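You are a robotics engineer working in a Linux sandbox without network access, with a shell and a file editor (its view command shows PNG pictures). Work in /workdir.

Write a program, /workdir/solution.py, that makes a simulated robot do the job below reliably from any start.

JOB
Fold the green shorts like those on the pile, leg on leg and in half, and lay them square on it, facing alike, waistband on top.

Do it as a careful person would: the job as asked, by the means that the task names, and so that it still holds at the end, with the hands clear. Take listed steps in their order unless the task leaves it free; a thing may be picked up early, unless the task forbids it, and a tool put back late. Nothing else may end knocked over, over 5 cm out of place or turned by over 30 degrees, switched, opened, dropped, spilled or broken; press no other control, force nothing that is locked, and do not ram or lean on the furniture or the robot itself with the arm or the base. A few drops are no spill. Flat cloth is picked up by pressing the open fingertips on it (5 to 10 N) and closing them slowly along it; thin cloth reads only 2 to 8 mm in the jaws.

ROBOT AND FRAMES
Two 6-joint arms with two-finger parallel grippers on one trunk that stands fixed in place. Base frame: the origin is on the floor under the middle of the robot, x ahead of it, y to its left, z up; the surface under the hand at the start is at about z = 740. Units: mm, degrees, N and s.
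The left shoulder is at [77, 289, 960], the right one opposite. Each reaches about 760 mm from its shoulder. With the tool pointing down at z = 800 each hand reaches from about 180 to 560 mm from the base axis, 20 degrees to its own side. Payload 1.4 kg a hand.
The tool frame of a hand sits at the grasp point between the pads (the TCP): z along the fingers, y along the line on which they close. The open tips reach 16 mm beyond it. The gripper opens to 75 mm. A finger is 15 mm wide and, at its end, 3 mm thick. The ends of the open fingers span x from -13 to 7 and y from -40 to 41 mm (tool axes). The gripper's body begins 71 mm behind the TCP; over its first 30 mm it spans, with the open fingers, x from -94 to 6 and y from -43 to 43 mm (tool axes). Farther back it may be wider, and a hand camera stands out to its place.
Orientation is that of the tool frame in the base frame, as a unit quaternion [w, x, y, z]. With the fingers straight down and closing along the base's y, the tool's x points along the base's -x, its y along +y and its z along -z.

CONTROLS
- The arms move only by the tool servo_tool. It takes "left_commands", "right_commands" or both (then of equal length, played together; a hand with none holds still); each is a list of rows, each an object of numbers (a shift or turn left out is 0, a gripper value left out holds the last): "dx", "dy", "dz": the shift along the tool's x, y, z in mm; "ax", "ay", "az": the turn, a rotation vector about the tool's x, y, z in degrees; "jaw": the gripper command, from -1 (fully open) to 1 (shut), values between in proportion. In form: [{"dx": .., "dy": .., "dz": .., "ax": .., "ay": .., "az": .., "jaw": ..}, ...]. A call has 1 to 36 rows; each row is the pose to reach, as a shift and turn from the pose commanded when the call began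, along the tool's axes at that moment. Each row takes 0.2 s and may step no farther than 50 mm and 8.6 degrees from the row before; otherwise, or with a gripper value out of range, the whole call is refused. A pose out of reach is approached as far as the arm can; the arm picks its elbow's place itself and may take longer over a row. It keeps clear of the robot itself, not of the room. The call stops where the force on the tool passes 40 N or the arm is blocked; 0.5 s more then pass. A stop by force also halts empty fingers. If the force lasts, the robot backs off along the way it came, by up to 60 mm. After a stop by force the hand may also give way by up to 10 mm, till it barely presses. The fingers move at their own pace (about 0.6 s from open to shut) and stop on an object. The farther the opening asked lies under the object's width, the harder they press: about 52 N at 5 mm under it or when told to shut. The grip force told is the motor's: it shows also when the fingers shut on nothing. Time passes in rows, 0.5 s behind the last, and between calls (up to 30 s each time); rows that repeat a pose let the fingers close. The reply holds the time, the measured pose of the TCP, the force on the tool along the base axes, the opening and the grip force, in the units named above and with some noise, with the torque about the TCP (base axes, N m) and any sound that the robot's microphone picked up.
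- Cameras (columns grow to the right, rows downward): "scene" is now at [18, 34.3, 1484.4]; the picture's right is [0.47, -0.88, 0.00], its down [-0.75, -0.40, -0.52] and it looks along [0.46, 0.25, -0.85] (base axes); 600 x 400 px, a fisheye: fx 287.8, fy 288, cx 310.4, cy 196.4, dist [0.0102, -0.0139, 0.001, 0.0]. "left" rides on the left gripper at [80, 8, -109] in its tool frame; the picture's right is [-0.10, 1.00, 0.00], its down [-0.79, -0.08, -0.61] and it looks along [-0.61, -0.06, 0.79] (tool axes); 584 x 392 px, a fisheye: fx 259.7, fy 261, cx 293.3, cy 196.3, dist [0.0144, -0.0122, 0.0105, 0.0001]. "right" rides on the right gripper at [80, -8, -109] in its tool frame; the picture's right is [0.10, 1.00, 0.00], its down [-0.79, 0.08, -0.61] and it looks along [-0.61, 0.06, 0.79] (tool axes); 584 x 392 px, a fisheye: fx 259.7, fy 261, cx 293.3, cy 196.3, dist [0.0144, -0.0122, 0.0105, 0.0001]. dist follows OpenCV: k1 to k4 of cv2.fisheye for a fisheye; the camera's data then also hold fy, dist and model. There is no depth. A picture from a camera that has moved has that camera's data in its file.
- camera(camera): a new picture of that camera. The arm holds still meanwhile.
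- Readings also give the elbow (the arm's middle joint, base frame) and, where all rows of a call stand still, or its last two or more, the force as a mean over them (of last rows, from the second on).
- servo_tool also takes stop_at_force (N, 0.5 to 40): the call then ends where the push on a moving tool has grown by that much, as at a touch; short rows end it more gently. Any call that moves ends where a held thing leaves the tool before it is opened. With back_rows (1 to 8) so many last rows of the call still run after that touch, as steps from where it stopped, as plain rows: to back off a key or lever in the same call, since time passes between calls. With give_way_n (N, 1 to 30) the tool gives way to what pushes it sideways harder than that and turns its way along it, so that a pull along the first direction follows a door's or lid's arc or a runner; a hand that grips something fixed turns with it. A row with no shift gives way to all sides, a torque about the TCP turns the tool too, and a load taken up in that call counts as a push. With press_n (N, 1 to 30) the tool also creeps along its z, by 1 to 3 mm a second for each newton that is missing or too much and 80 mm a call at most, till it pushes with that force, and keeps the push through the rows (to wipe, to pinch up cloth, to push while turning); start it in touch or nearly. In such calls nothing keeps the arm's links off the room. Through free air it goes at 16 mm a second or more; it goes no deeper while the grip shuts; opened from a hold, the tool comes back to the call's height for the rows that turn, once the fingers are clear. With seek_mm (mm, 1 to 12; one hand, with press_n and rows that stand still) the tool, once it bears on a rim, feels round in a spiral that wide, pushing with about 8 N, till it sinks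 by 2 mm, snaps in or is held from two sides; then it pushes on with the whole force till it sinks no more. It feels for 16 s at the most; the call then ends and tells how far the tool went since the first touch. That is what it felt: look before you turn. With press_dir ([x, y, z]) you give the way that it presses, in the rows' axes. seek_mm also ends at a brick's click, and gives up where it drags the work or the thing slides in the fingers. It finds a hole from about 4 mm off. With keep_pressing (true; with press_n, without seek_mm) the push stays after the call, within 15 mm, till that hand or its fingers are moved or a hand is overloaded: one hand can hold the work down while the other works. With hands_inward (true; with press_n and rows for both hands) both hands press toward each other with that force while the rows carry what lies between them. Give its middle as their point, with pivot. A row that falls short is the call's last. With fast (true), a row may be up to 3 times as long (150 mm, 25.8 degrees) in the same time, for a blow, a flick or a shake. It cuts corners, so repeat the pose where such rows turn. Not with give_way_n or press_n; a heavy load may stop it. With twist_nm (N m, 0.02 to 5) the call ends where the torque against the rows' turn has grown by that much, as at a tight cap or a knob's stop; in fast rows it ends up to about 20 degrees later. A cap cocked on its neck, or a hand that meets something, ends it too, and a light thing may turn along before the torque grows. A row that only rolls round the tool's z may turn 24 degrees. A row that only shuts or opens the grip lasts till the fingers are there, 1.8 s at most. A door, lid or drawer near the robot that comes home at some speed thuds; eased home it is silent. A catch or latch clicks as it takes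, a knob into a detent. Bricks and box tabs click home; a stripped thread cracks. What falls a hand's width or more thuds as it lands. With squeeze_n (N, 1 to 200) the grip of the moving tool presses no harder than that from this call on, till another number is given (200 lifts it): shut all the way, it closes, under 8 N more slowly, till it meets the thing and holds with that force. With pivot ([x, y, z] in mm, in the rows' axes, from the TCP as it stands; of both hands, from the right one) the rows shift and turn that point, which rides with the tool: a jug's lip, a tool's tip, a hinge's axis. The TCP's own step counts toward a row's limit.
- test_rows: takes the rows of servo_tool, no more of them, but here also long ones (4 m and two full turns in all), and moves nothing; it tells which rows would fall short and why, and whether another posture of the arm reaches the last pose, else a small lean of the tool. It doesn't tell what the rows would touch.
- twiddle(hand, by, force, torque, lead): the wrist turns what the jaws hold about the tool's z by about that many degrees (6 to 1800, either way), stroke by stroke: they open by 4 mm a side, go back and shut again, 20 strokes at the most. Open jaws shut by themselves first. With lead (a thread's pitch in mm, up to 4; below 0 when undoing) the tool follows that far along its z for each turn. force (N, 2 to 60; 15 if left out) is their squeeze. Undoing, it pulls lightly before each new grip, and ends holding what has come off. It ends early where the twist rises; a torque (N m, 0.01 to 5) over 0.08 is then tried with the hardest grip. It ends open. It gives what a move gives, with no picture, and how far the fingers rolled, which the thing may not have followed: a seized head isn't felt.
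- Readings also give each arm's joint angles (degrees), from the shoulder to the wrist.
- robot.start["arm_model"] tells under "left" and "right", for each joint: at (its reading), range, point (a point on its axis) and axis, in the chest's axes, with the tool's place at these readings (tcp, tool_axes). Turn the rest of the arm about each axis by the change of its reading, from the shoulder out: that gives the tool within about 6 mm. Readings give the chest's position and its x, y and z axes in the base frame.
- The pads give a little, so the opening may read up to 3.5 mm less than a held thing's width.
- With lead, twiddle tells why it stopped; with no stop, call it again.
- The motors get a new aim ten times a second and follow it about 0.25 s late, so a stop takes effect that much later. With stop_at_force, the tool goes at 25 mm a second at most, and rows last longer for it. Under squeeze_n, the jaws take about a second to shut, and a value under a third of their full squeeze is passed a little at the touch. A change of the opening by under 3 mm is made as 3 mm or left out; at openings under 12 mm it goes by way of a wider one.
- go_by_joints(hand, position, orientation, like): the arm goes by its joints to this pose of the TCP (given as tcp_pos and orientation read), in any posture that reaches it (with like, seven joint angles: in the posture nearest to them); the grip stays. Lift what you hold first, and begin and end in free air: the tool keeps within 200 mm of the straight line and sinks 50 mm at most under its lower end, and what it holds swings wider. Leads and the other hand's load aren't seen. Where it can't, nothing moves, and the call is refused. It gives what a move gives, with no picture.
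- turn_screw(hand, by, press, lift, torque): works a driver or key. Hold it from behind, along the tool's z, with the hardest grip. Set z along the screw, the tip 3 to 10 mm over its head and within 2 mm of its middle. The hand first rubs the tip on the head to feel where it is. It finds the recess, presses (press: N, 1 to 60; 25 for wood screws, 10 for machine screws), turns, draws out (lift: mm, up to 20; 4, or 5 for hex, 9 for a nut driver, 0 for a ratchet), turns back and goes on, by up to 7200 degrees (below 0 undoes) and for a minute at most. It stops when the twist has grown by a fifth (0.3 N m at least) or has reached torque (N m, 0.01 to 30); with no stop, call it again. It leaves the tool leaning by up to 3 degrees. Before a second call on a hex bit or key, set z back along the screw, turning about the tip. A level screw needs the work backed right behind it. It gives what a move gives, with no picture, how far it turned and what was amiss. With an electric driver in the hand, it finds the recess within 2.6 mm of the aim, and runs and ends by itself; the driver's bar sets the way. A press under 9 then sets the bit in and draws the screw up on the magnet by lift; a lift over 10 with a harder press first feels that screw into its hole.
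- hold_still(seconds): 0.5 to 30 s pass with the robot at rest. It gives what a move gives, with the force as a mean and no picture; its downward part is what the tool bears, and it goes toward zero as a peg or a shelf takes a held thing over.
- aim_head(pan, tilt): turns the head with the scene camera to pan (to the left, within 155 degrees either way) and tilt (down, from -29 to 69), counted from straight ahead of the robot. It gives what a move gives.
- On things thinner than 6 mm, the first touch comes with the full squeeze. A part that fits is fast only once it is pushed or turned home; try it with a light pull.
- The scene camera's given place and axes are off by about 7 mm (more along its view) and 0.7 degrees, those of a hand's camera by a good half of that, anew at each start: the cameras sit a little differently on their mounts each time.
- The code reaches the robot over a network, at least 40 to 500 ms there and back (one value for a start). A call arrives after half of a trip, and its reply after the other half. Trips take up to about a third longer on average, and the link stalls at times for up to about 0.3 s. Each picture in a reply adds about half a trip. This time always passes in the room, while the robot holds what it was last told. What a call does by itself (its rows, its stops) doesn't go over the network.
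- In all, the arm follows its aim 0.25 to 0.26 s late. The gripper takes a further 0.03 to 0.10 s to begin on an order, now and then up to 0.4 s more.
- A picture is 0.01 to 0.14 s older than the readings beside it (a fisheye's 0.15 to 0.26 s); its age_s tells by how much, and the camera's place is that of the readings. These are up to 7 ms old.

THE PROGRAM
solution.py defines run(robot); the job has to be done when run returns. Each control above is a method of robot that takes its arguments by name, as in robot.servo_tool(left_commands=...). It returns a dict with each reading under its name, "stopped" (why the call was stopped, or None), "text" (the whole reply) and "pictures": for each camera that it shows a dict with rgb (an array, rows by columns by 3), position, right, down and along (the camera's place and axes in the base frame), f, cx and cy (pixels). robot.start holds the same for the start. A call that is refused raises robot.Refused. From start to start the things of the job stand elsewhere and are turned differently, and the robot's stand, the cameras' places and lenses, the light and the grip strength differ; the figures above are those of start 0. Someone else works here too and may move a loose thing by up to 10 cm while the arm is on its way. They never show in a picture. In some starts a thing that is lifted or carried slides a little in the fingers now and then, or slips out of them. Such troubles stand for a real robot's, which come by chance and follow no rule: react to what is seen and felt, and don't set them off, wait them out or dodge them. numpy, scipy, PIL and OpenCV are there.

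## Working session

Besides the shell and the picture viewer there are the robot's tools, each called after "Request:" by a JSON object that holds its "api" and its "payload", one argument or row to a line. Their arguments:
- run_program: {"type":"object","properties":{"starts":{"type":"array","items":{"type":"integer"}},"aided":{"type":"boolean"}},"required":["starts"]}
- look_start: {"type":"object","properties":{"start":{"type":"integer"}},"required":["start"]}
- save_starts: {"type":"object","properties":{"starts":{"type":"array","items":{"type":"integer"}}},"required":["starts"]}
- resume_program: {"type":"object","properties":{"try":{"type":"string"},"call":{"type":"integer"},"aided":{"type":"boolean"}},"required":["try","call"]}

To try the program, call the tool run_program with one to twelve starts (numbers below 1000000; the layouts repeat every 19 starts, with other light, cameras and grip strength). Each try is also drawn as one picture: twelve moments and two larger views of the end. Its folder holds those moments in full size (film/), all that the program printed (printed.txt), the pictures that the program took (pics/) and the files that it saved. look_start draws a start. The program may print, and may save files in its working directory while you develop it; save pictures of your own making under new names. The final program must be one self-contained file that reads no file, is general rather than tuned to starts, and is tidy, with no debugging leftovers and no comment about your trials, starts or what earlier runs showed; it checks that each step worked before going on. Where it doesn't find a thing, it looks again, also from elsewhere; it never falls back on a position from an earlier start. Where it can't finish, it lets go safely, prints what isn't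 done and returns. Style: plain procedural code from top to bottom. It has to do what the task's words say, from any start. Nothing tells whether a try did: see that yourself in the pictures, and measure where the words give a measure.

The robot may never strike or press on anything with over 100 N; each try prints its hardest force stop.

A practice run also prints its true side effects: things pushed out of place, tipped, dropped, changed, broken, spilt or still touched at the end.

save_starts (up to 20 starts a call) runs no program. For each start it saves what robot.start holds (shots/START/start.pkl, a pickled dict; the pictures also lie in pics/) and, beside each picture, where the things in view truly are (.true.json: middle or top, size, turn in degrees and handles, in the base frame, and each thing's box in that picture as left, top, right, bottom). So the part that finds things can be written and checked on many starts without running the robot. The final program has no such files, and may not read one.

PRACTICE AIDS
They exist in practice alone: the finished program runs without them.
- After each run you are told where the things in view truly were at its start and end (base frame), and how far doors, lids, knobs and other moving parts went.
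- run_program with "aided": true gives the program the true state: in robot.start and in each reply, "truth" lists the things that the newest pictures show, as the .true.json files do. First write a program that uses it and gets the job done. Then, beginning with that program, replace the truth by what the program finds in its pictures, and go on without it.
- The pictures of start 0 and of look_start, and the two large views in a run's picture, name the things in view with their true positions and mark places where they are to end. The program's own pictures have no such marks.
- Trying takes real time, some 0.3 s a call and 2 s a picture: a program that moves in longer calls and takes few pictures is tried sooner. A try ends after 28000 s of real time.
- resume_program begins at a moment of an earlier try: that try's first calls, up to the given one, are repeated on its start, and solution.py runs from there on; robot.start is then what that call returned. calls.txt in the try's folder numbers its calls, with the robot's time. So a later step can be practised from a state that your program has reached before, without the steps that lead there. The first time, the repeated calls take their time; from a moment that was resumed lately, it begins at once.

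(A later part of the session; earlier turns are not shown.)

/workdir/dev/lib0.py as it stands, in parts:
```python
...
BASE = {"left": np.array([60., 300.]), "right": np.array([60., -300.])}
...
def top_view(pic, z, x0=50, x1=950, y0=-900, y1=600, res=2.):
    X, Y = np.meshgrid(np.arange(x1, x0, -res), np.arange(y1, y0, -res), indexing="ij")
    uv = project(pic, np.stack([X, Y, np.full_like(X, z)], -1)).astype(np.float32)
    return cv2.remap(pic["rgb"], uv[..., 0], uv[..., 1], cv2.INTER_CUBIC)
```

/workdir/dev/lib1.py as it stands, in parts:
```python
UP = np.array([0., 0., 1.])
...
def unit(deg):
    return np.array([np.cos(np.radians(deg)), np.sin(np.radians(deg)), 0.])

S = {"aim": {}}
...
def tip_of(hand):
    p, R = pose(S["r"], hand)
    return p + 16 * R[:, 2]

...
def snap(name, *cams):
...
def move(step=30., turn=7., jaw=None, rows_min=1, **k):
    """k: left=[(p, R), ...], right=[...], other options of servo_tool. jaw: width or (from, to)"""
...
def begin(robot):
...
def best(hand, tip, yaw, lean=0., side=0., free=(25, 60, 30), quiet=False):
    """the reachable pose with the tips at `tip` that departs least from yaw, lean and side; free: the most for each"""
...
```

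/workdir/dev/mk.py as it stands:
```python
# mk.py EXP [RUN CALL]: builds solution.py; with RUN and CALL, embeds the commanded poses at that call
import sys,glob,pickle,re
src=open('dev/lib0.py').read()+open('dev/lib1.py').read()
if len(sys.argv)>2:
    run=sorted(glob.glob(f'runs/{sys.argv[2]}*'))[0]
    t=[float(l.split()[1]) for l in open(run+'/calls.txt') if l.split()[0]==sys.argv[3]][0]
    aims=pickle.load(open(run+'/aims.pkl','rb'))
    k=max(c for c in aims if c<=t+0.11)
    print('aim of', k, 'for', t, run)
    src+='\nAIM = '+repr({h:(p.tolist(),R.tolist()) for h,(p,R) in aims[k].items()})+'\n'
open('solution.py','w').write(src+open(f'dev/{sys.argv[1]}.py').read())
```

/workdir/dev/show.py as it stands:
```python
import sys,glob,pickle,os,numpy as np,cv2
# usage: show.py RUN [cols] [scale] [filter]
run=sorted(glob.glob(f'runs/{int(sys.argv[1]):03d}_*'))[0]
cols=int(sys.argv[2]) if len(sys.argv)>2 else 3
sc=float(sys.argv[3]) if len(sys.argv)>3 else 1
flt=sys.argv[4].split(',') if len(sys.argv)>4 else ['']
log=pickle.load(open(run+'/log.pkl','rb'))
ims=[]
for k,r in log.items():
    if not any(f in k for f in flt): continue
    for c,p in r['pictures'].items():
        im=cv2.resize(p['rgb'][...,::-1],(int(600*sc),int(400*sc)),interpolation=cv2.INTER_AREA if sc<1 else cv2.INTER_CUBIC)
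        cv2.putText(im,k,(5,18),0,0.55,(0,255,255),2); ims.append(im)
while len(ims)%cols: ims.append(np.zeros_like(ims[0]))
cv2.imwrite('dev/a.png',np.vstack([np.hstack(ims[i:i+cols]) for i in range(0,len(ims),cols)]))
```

Request:
{"api": "resume_program", "payload": {
  "try": "030_start0",
  "call": 67,
  "aided": true
}}

```text
start 0: the program ran to its end; ended at 130 s after 13 calls; force stops 0; side effects: porch shorts is still touched; picture: runs/032_start0/film.png
truly, at the start (base frame, mm): green shorts middle [463.0, 15.0, 743.0], its own corners (two of the hem, then the upper outer ends) [[242.0, 344.0, 746.0], [209.0, -289.0, 746.0], [694.0, -196.0, 747.0], [714.0, 197.0, 751.0]], the middle of its top edge [705.0, 2.0, 742.0], 100% lying open; folded beige shorts middle [399.0, -588.0, 764.0], turned -78.0 degrees; folded blue shorts middle [394.0, -583.0, 748.0], turned -81.0 degrees
truly, at the end (base frame, mm): green shorts middle [387.0, -17.0, 750.0], its own corners (two of the hem, then the upper outer ends) [[501.0, -137.0, 755.0], [474.0, -174.0, 742.0], [565.0, -24.0, 763.0], [554.0, -10.0, 744.0]], the middle of its top edge [499.0, 160.0, 753.0], 32% lying open; folded blue shorts middle [394.0, -583.0, 748.0], turned -81.0 degrees; folded beige shorts middle [399.0, -588.0, 764.0], turned -78.0 degrees
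   best right [ 640.  -64. 1045.] -> [-72.  10.  45.] 
move left tip=[ 566.4  146.3 1032.1] lean=36 F=[-0.2, -1.6, -2.2] w=6.0 g=41.4 t=115.2  err [ -3.3  -3.  -12.7] [23s]
move right tip=[ 634.2  -61.3 1020.8] lean=43 F=[3.4, 1.8, 1.3] w=5.7 g=43.2 t=115.2  err [ -4.7   2.3 -23.6] [23s]
   best right [ 630.  -67. 1015.] -> [-72.  10.  40.] 
move left tip=[375.2  78.4 875.9] lean=31 F=[2.1, -1.3, -0.1] w=6.0 g=42.6 t=118.7  err [  0.4  -8.1 -12. ] [34s]
move right tip=[ 441.8 -123.7  876.1] lean=30 F=[0.1, 0.5, -1.5] w=5.7 g=42.6 t=118.7  err [ -2.5   2.8 -11.7] [34s]
  TRUTH k {'centre': [457, 6, 793], 'top_z': 897, 'own_corners': [[548, -122, 750], [518, -163, 741], [624, -6, 754], [596, -1, 742]], 'neck': [553, 175, 747]}
   best left [250.  47. 768.] -> [-72.  16.   8.] 
move left tip=[261.   37.8 767.2] lean=20 F=[0.1, 1.1, 2.4] w=5.7 g=42.0 t=122.6  err [10.3 -8.7 -1.1] [23s]
move right tip=[ 327.7 -159.5  768.1] lean=13 F=[1.2, 0.4, 0.3] w=5.5 g=42.0 t=122.6  err [ 7.8  6.9 -0. ] [23s]
  TRUTH laid {'centre': [387, -17, 751], 'top_z': 790, 'own_corners': [[501, -137, 755], [474, -174, 742], [564, -24, 764], [554, -10, 744]], 'neck': [499, 160, 755]}
move left tip=[258.6  39.5 765.2] lean=20 F=[-0.4, 0.1, 0.6] w=35.9 g=0.1 t=125.0  err [ 8.  -7.1 -3. ] [9s]
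move left tip=[301.9 397.5 884.5] lean=2 F=[-2.5, -1.3, -0.4] w=35.9 g=0.1 t=128.8  err [  1.6  -2.2 -15.5] [25s]
  TRUTH d {'centre': [387, -17, 750], 'top_z': 789, 'own_corners': [[501, -137, 755], [474, -174, 742], [565, -24, 763], [554, -10, 744]], 'neck': [499, 160, 753]}
```

```bash
cd /workdir && python3 dev/show.py 32 3 1
```

```text
(no output)
```

View /workdir/dev/a.png

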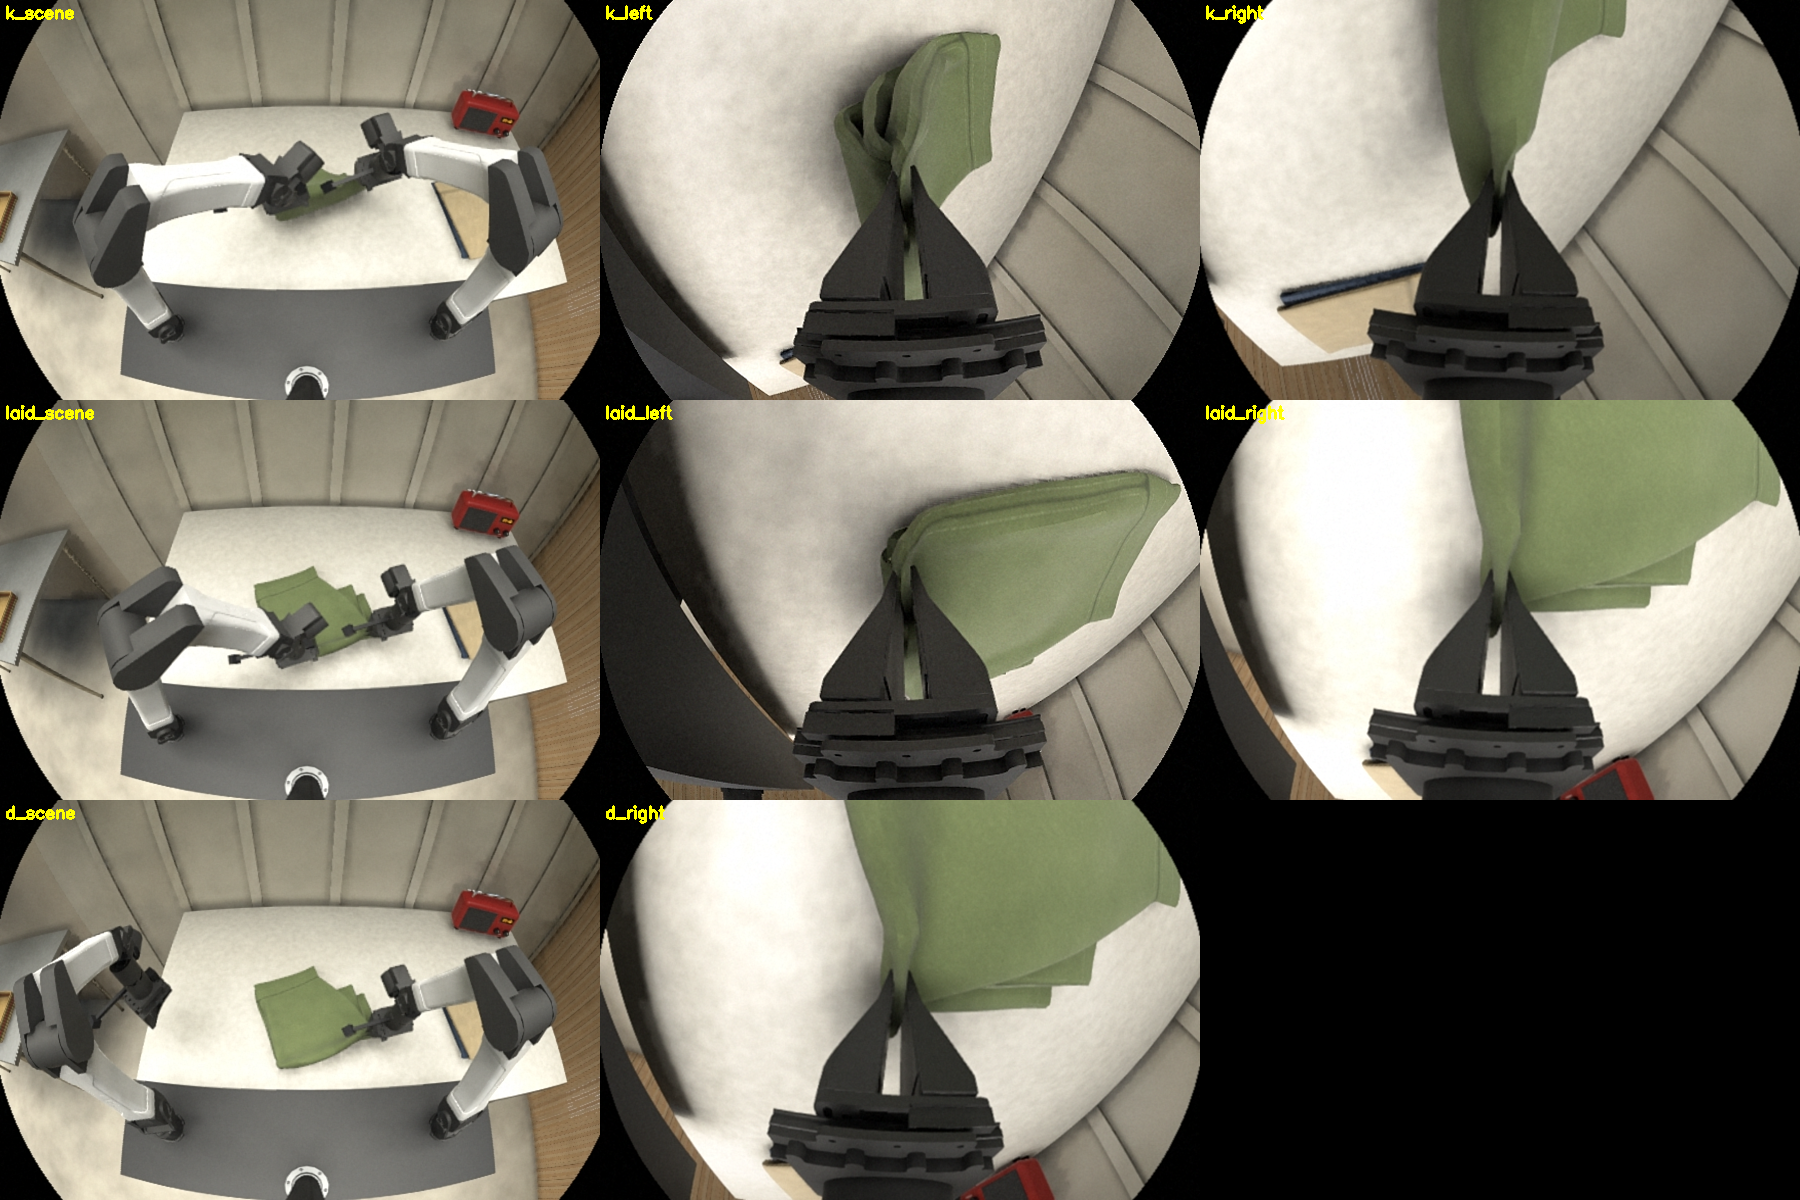

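```bash
cd /workdir && cat >> dev/lib1.py <<'E'

from scipy.optimize import least_squares

def tow_path(P, psi, steer, length, L):
    out = []
    for phi in steer:
        for _ in range(3):
            P = P + length / len(steer) / 3 * unit(psi + phi)[:2]
            psi = psi + np.degrees(length / len(steer) / 3 * np.sin(np.radians(phi)) / L)
        out.append((P, psi))
    return out

def tow_plan(P, psi, Pf, psif, L=270., most=48.):
    d = np.linalg.norm(Pf - P)
    n = int(np.clip(d / 45, 2, 14))
    def res(v):
        way = tow_path(P, psi, v[:-1], v[-1], L)
        far = [max(0, np.linalg.norm(p - BASE["right"]) - 600) for p, _ in way]
        return np.r_[way[-1][0] - Pf, 4 * (way[-1][1] - psif), v[:-1] * 0.04, np.diff(v[:-1]) * 0.05, far]
    s = least_squares(res, np.r_[np.zeros(n), d], bounds=([-most] * n + [0], [most] * n + [2000]), x_scale=[10] * n + [50])
    return tow_path(P, psi, s.x[:-1], s.x[-1], L), s.x

def bundle_theta():
    t = S["truth"]["green shorts"]
    d = np.array(t["own_corners"][2]) - t["neck"]
    return np.degrees(np.arctan2(d[1], d[0])) + 90
E
cat > dev/e24.py <<'E'

def run(robot):
    begin(robot)
    snap("s", "scene")
    Pf, thf = np.array([290.6, -703]), 12
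    for i in range(8):
        th = bundle_theta()
        P = tip_of("right")[:2]
        way, v = tow_plan(P, th - 132, Pf, thf - 132)
        print("STATE", P, round(th, 1), "plan", v.round(), "end", way[-1])
        n = len(way) if len(way) <= 3 else 3
        move(right=[best("right", (*p, 835 if np.linalg.norm(p - Pf) > 60 else 815), psi + 132 - 90, 0, 25) for p, psi in way[:n]], step=30)
        print("   expected", way[n - 1])
        snap("t%d" % i, "scene", "right")
        if n == len(way): break
    print("STATE", tip_of("right"), bundle_theta())
    move(right=[best("right", (*Pf, 800), thf - 90, 0, 10)], step=20)
    move(right=[S["aim"]["right"]], jaw=36)
    p, R = S["aim"]["right"]
    move(right=[(p + 22 * unit(thf + 180), R), (p + 22 * unit(thf + 180) + 80 * UP, R)], step=30)
    snap("up", "right")
    move(right=[best("right", (330, -400, 950), -40), best("right", (400, -100, 950), 0)], step=48)
    snap("d", "scene")
E
python3 dev/mk.py e24 032 80; python3 - <<'E'
exec(open('/workdir/dev/lib0.py').read()); exec(open('/workdir/dev/lib1.py').read())
np.set_printoptions(suppress=True,precision=0)
t=time.time()
w,v=tow_plan(np.array([328,-160.]),-112.4,np.array([290.6,-703]),-120); print(time.time()-t,v)
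for p,s in w: print(p,round(s+132)); best("right", (*p, 835), s + 132 - 90, 0, 25)
E
```

```text
aim of 128.8 for 129.5 runs/032_start0
0.1478121280670166 [ 48.  46.  39.  28.  15.   1. -13. -26. -37. -45. -48. -48. 695.]
[ 356. -211.] 29
[ 390. -258.] 38
[ 425. -304.] 45
[ 456. -352.] 51
[ 481. -405.] 54
[ 494. -461.] 54
[ 493. -519.] 52
   best right [ 493. -519.  835.] -> [-38.   2.  25.] 
[ 475. -574.] 46
   best right [ 475. -574.  835.] -> [-44.   5.  25.] 
[ 442. -622.] 39
   best right [ 442. -622.  835.] -> [-51.   5.  25.] 
[ 397. -658.] 30
   best right [ 397. -658.  835.] -> [-60.   2.  25.] 
[ 346. -685.] 21
[ 291. -703.] 12
```

Request:
{"api": "resume_program", "payload": {
  "try": "032_start0",
  "call": 80,
  "aided": true
}}

```text
start 0: the program ran to its end; ended at 155 s after 22 calls; force stops 0; side effects: none; picture: runs/033_start0/film.png
truly, at the start (base frame, mm): green shorts middle [463.0, 15.0, 743.0], its own corners (two of the hem, then the upper outer ends) [[242.0, 344.0, 746.0], [209.0, -289.0, 746.0], [694.0, -196.0, 747.0], [714.0, 197.0, 751.0]], the middle of its top edge [705.0, 2.0, 742.0], 100% lying open; folded beige shorts middle [399.0, -588.0, 764.0], turned -78.0 degrees; folded blue shorts middle [394.0, -583.0, 748.0], turned -81.0 degrees
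truly, at the end (base frame, mm): green shorts middle [396.0, -545.0, 782.0], its own corners (two of the hem, then the upper outer ends) [[486.0, -681.0, 788.0], [470.0, -701.0, 774.0], [567.0, -588.0, 772.0], [554.0, -567.0, 754.0]], the middle of its top edge [535.0, -393.0, 768.0], 32% lying open
truly, parts that move: radio volume knob turns from 0 (shut) to 270 (open) degrees: 0 at the start, 0 to 0 on the way, 0 at the end; radio tuning knob turns from 0 (shut) to 270 (open) degrees: 0 at the start, 0 to 0 on the way, 0 at the end
53]}
STATE [ 501.7 -457.6] 60.3 plan [  1. -35. -48. -48. -48. -48. -48. 369.] end (array([ 289.6, -703.4]), np.float64(-119.55992539485726))
   best right [ 519. -507.  835.] -> [-32.   8.  25.] 
   best right [ 502. -557.  835.] -> [-36.  10.  25.] 
   best right [ 469. -598.  835.] -> [-47.   8.  25.] 
move right tip=[ 470.7 -586.6  814.7] lean=27 F=[-1.8, 1.7, -0.8] w=5.5 g=42.2 t=138.7  err [  2.3  10.8 -20.4] [16s]
   expected (array([ 468.7, -598.2]), np.float64(-86.33976484208318))
  TRUTH t2 {'centre': [478, -418, 767], 'top_z': 835, 'own_corners': [[618, -497, 753], [610, -528, 741], [645, -375, 760], [630, -363, 744]], 'neck': [526, -219, 754]}
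STATE [ 470.7 -586.6] 37.3 plan [-48. -48. -48.  -1. 221.] end (array([ 293.3, -704.7]), np.float64(-121.04489108020553))
move right tip=[ 334.6 -643.4  796.7] lean=27 F=[3.3, -2.0, -0.4] w=5.5 g=41.6 t=141.9  err [ 11.7  13.5 -18.5] [18s]
   expected (array([ 322.6, -657.9]), np.float64(-120.80608138441218))
  TRUTH t3 {'centre': [428, -496, 775], 'top_z': 814, 'own_corners': [[514, -634, 788], [498, -656, 774], [594, -544, 758], [582, -528, 743]], 'neck': [569, -350, 750]}
STATE [ 334.6 -643.4] 7.3 plan [-34.  48.  99.] end (array([ 296.6, -708.2]), np.float64(-122.74887423672374))
move right tip=[ 308.6 -696.4  803.1] lean=27 F=[-0.4, 6.7, -0.1] w=5.5 g=41.1 t=144.7  err [ 11.5  11.2 -12.2] [17s]
   expected (array([ 296.6, -708.2]), np.float64(-122.74887423672374))
  TRUTH t4 {'centre': [398, -543, 783], 'top_z': 821, 'own_corners': [[490, -677, 789], [475, -696, 774], [569, -584, 771], [556, -563, 753]], 'neck': [535, -390, 767]}
STATE [ 308.6 -696.4  803.1] 9.890604941758042
move right tip=[ 306.6 -696.6  795. ] lean=14 F=[-0.7, 3.6, 0.4] w=5.2 g=40.9 t=147.1  err [15.   6.  -5.3] [16s]
move right tip=[ 300.8 -698.6  791.2] lean=12 F=[-1.2, 3.6, 0.3] w=36.4 g=0.2 t=148.2  err [ 9.7  4.2 -9. ] [10s]
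move right tip=[ 275.8 -704.9  854.2] lean=12 F=[-1.0, 2.5, -1.9] w=36.4 g=0.0 t=149.8  err [  6.4   2.1 -25.9] [12s]
  TRUTH up {'centre': [396, -545, 782], 'top_z': 809, 'own_corners': [[486, -681, 788], [470, -701, 774], [567, -588, 772], [554, -567, 754]], 'neck': [535, -393, 768]}
   best right [ 400 -100  950] -> [0. 2. 0.] 
move right tip=[398.7 -98.8 947.7] lean=4 F=[-3.1, -1.7, -2.4] w=36.4 g=0.1 t=153.9  err [-1.6  0.7 -2.3] [4s]
  TRUTH d {'centre': [396, -545, 782], 'top_z': 809, 'own_corners': [[486, -681, 788], [470, -701, 774], [567, -588, 772], [554, -567, 754]], 'neck': [535, -393, 768]}
```

```bash
cd /workdir && python3 dev/show.py 33 4 0.8; grep -E "STATE|expected|TRUTH" runs/033_start0/printed.txt | cut -c1-220
```

```text
  TRUTH s {'centre': [387, -17, 750], 'top_z': 789, 'own_corners': [[501, -137, 755], [474, -174, 742], [565, -24, 763], [554, -10, 744]], 'neck': [499, 160, 753]}
STATE [ 327.7 -159.7] 19.7 plan [ 48.  46.  39.  28.  15.   1. -13. -26. -37. -45. -48. -48. 696.] end (array([ 290.5, -703. ]), np.float64(-119.95531144175692))
   expected (array([ 424.7, -303.5]), np.float64(-86.50750422991561))
  TRUTH t0 {'centre': [404, -160, 759], 'top_z': 846, 'own_corners': [[560, -215, 753], [552, -264, 741], [563, -81, 762], [546, -73, 744]], 'neck': [416, 47, 753]}
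STATE [ 424.9 -299.6] 49.0 plan [ 24.  15.   1. -14. -29. -40. -48. -48. -48. 533.] end (array([ 290.5, -703. ]), np.float64(-119.94804441945534))
   expected (array([ 500.8, -458.8]), np.float64(-74.60201086608754))
  TRUTH t1 {'centre': [454, -319, 760], 'top_z': 846, 'own_corners': [[618, -343, 753], [619, -393, 741], [595, -211, 762], [577, -207, 744]], 'neck': [425, -114, 753]}
STATE [ 501.7 -457.6] 60.3 plan [  1. -35. -48. -48. -48. -48. -48. 369.] end (array([ 289.6, -703.4]), np.float64(-119.55992539485726))
   expected (array([ 468.7, -598.2]), np.float64(-86.33976484208318))
  TRUTH t2 {'centre': [478, -418, 767], 'top_z': 835, 'own_corners': [[618, -497, 753], [610, -528, 741], [645, -375, 760], [630, -363, 744]], 'neck': [526, -219, 754]}
STATE [ 470.7 -586.6] 37.3 plan [-48. -48. -48.  -1. 221.] end (array([ 293.3, -704.7]), np.float64(-121.04489108020553))
   expected (array([ 322.6, -657.9]), np.float64(-120.80608138441218))
  TRUTH t3 {'centre': [428, -496, 775], 'top_z': 814, 'own_corners': [[514, -634, 788], [498, -656, 774], [594, -544, 758], [582, -528, 743]], 'neck': [569, -350, 750]}
STATE [ 334.6 -643.4] 7.3 plan [-34.  48.  99.] end (array([ 296.6, -708.2]), np.float64(-122.74887423672374))
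   expected (array([ 296.6, -708.2]), np.float64(-122.74887423672374))
  TRUTH t4 {'centre': [398, -543, 783], 'top_z': 821, 'own_corners': [[490, -677, 789], [475, -696, 774], [569, -584, 771], [556, -563, 753]], 'neck': [535, -390, 767]}
STATE [ 308.6 -696.4  803.1] 9.890604941758042
  TRUTH up {'centre': [396, -545, 782], 'top_z': 809, 'own_corners': [[486, -681, 788], [470, -701, 774], [567, -588, 772], [554, -567, 754]], 'neck': [535, -393, 768]}
  TRUTH d {'centre': [396, -545, 782], 'top_z': 809, 'own_corners': [[486, -681, 788], [470, -701, 774], [567, -588, 772], [554, -567, 754]], 'neck': [535, -393, 768]}
```

View /workdir/dev/a.png

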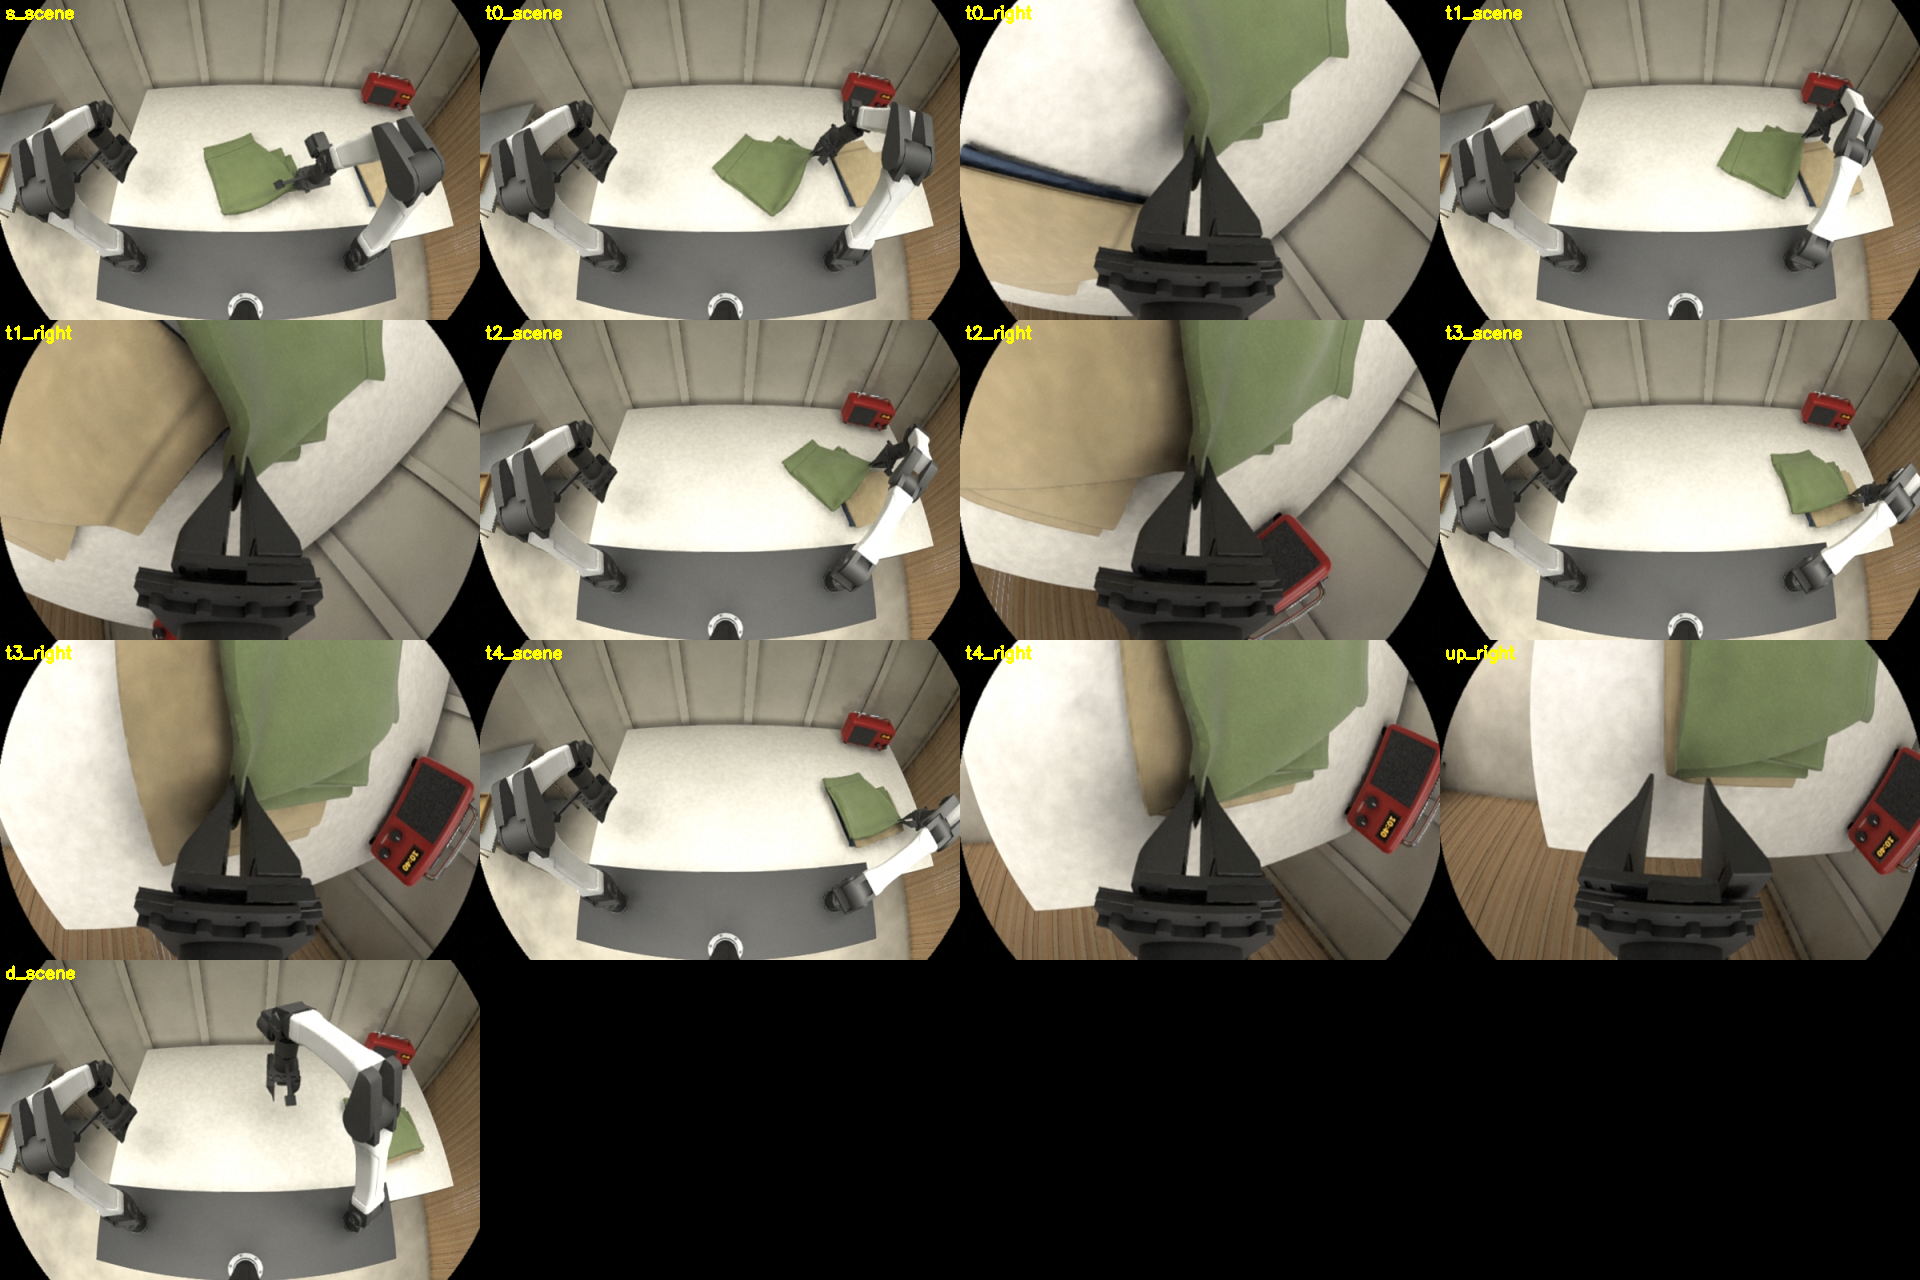

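```bash
cd /workdir && ls runs/033_start0/film runs/033_start0/pics | head -50; python3 - <<'E'
import pickle
exec(open('dev/lib0.py').read())
l=pickle.load(open('runs/033_start0/log.pkl','rb'))
ims=[top_view(l[k]['pictures']['scene'],780,150,700,-850,-300,.8)[...,::-1].copy() for k in ('t4_scene',)]
ims.append(cv2.resize(l['up_right']['pictures']['right']['rgb'][...,::-1],(1024,ims[0].shape[0]),interpolation=cv2.INTER_CUBIC))
cv2.imwrite('dev/b.png',np.hstack(ims))
E
```

```text
runs/033_start0/film:
00_109s.png
01_115s.png
02_123s.png
03_129s.png
04_130s.png
05_133s.png
06_139s.png
07_142s.png
08_145s.png
09_154s.png
10_154s.png
11_155s.png

runs/033_start0/pics:
110_right.json
110_right.png
111_scene.json
111_scene.png
113_scene.json
113_scene.png
114_right.json
114_right.png
116_scene.json
116_scene.png
117_right.json
117_right.png
119_scene.json
119_scene.png
120_right.json
120_right.png
122_scene.json
122_scene.png
123_right.json
123_right.png
125_scene.json
125_scene.png
126_right.json
126_right.png
130_right.json
130_right.png
133_scene.json
133_scene.png
```

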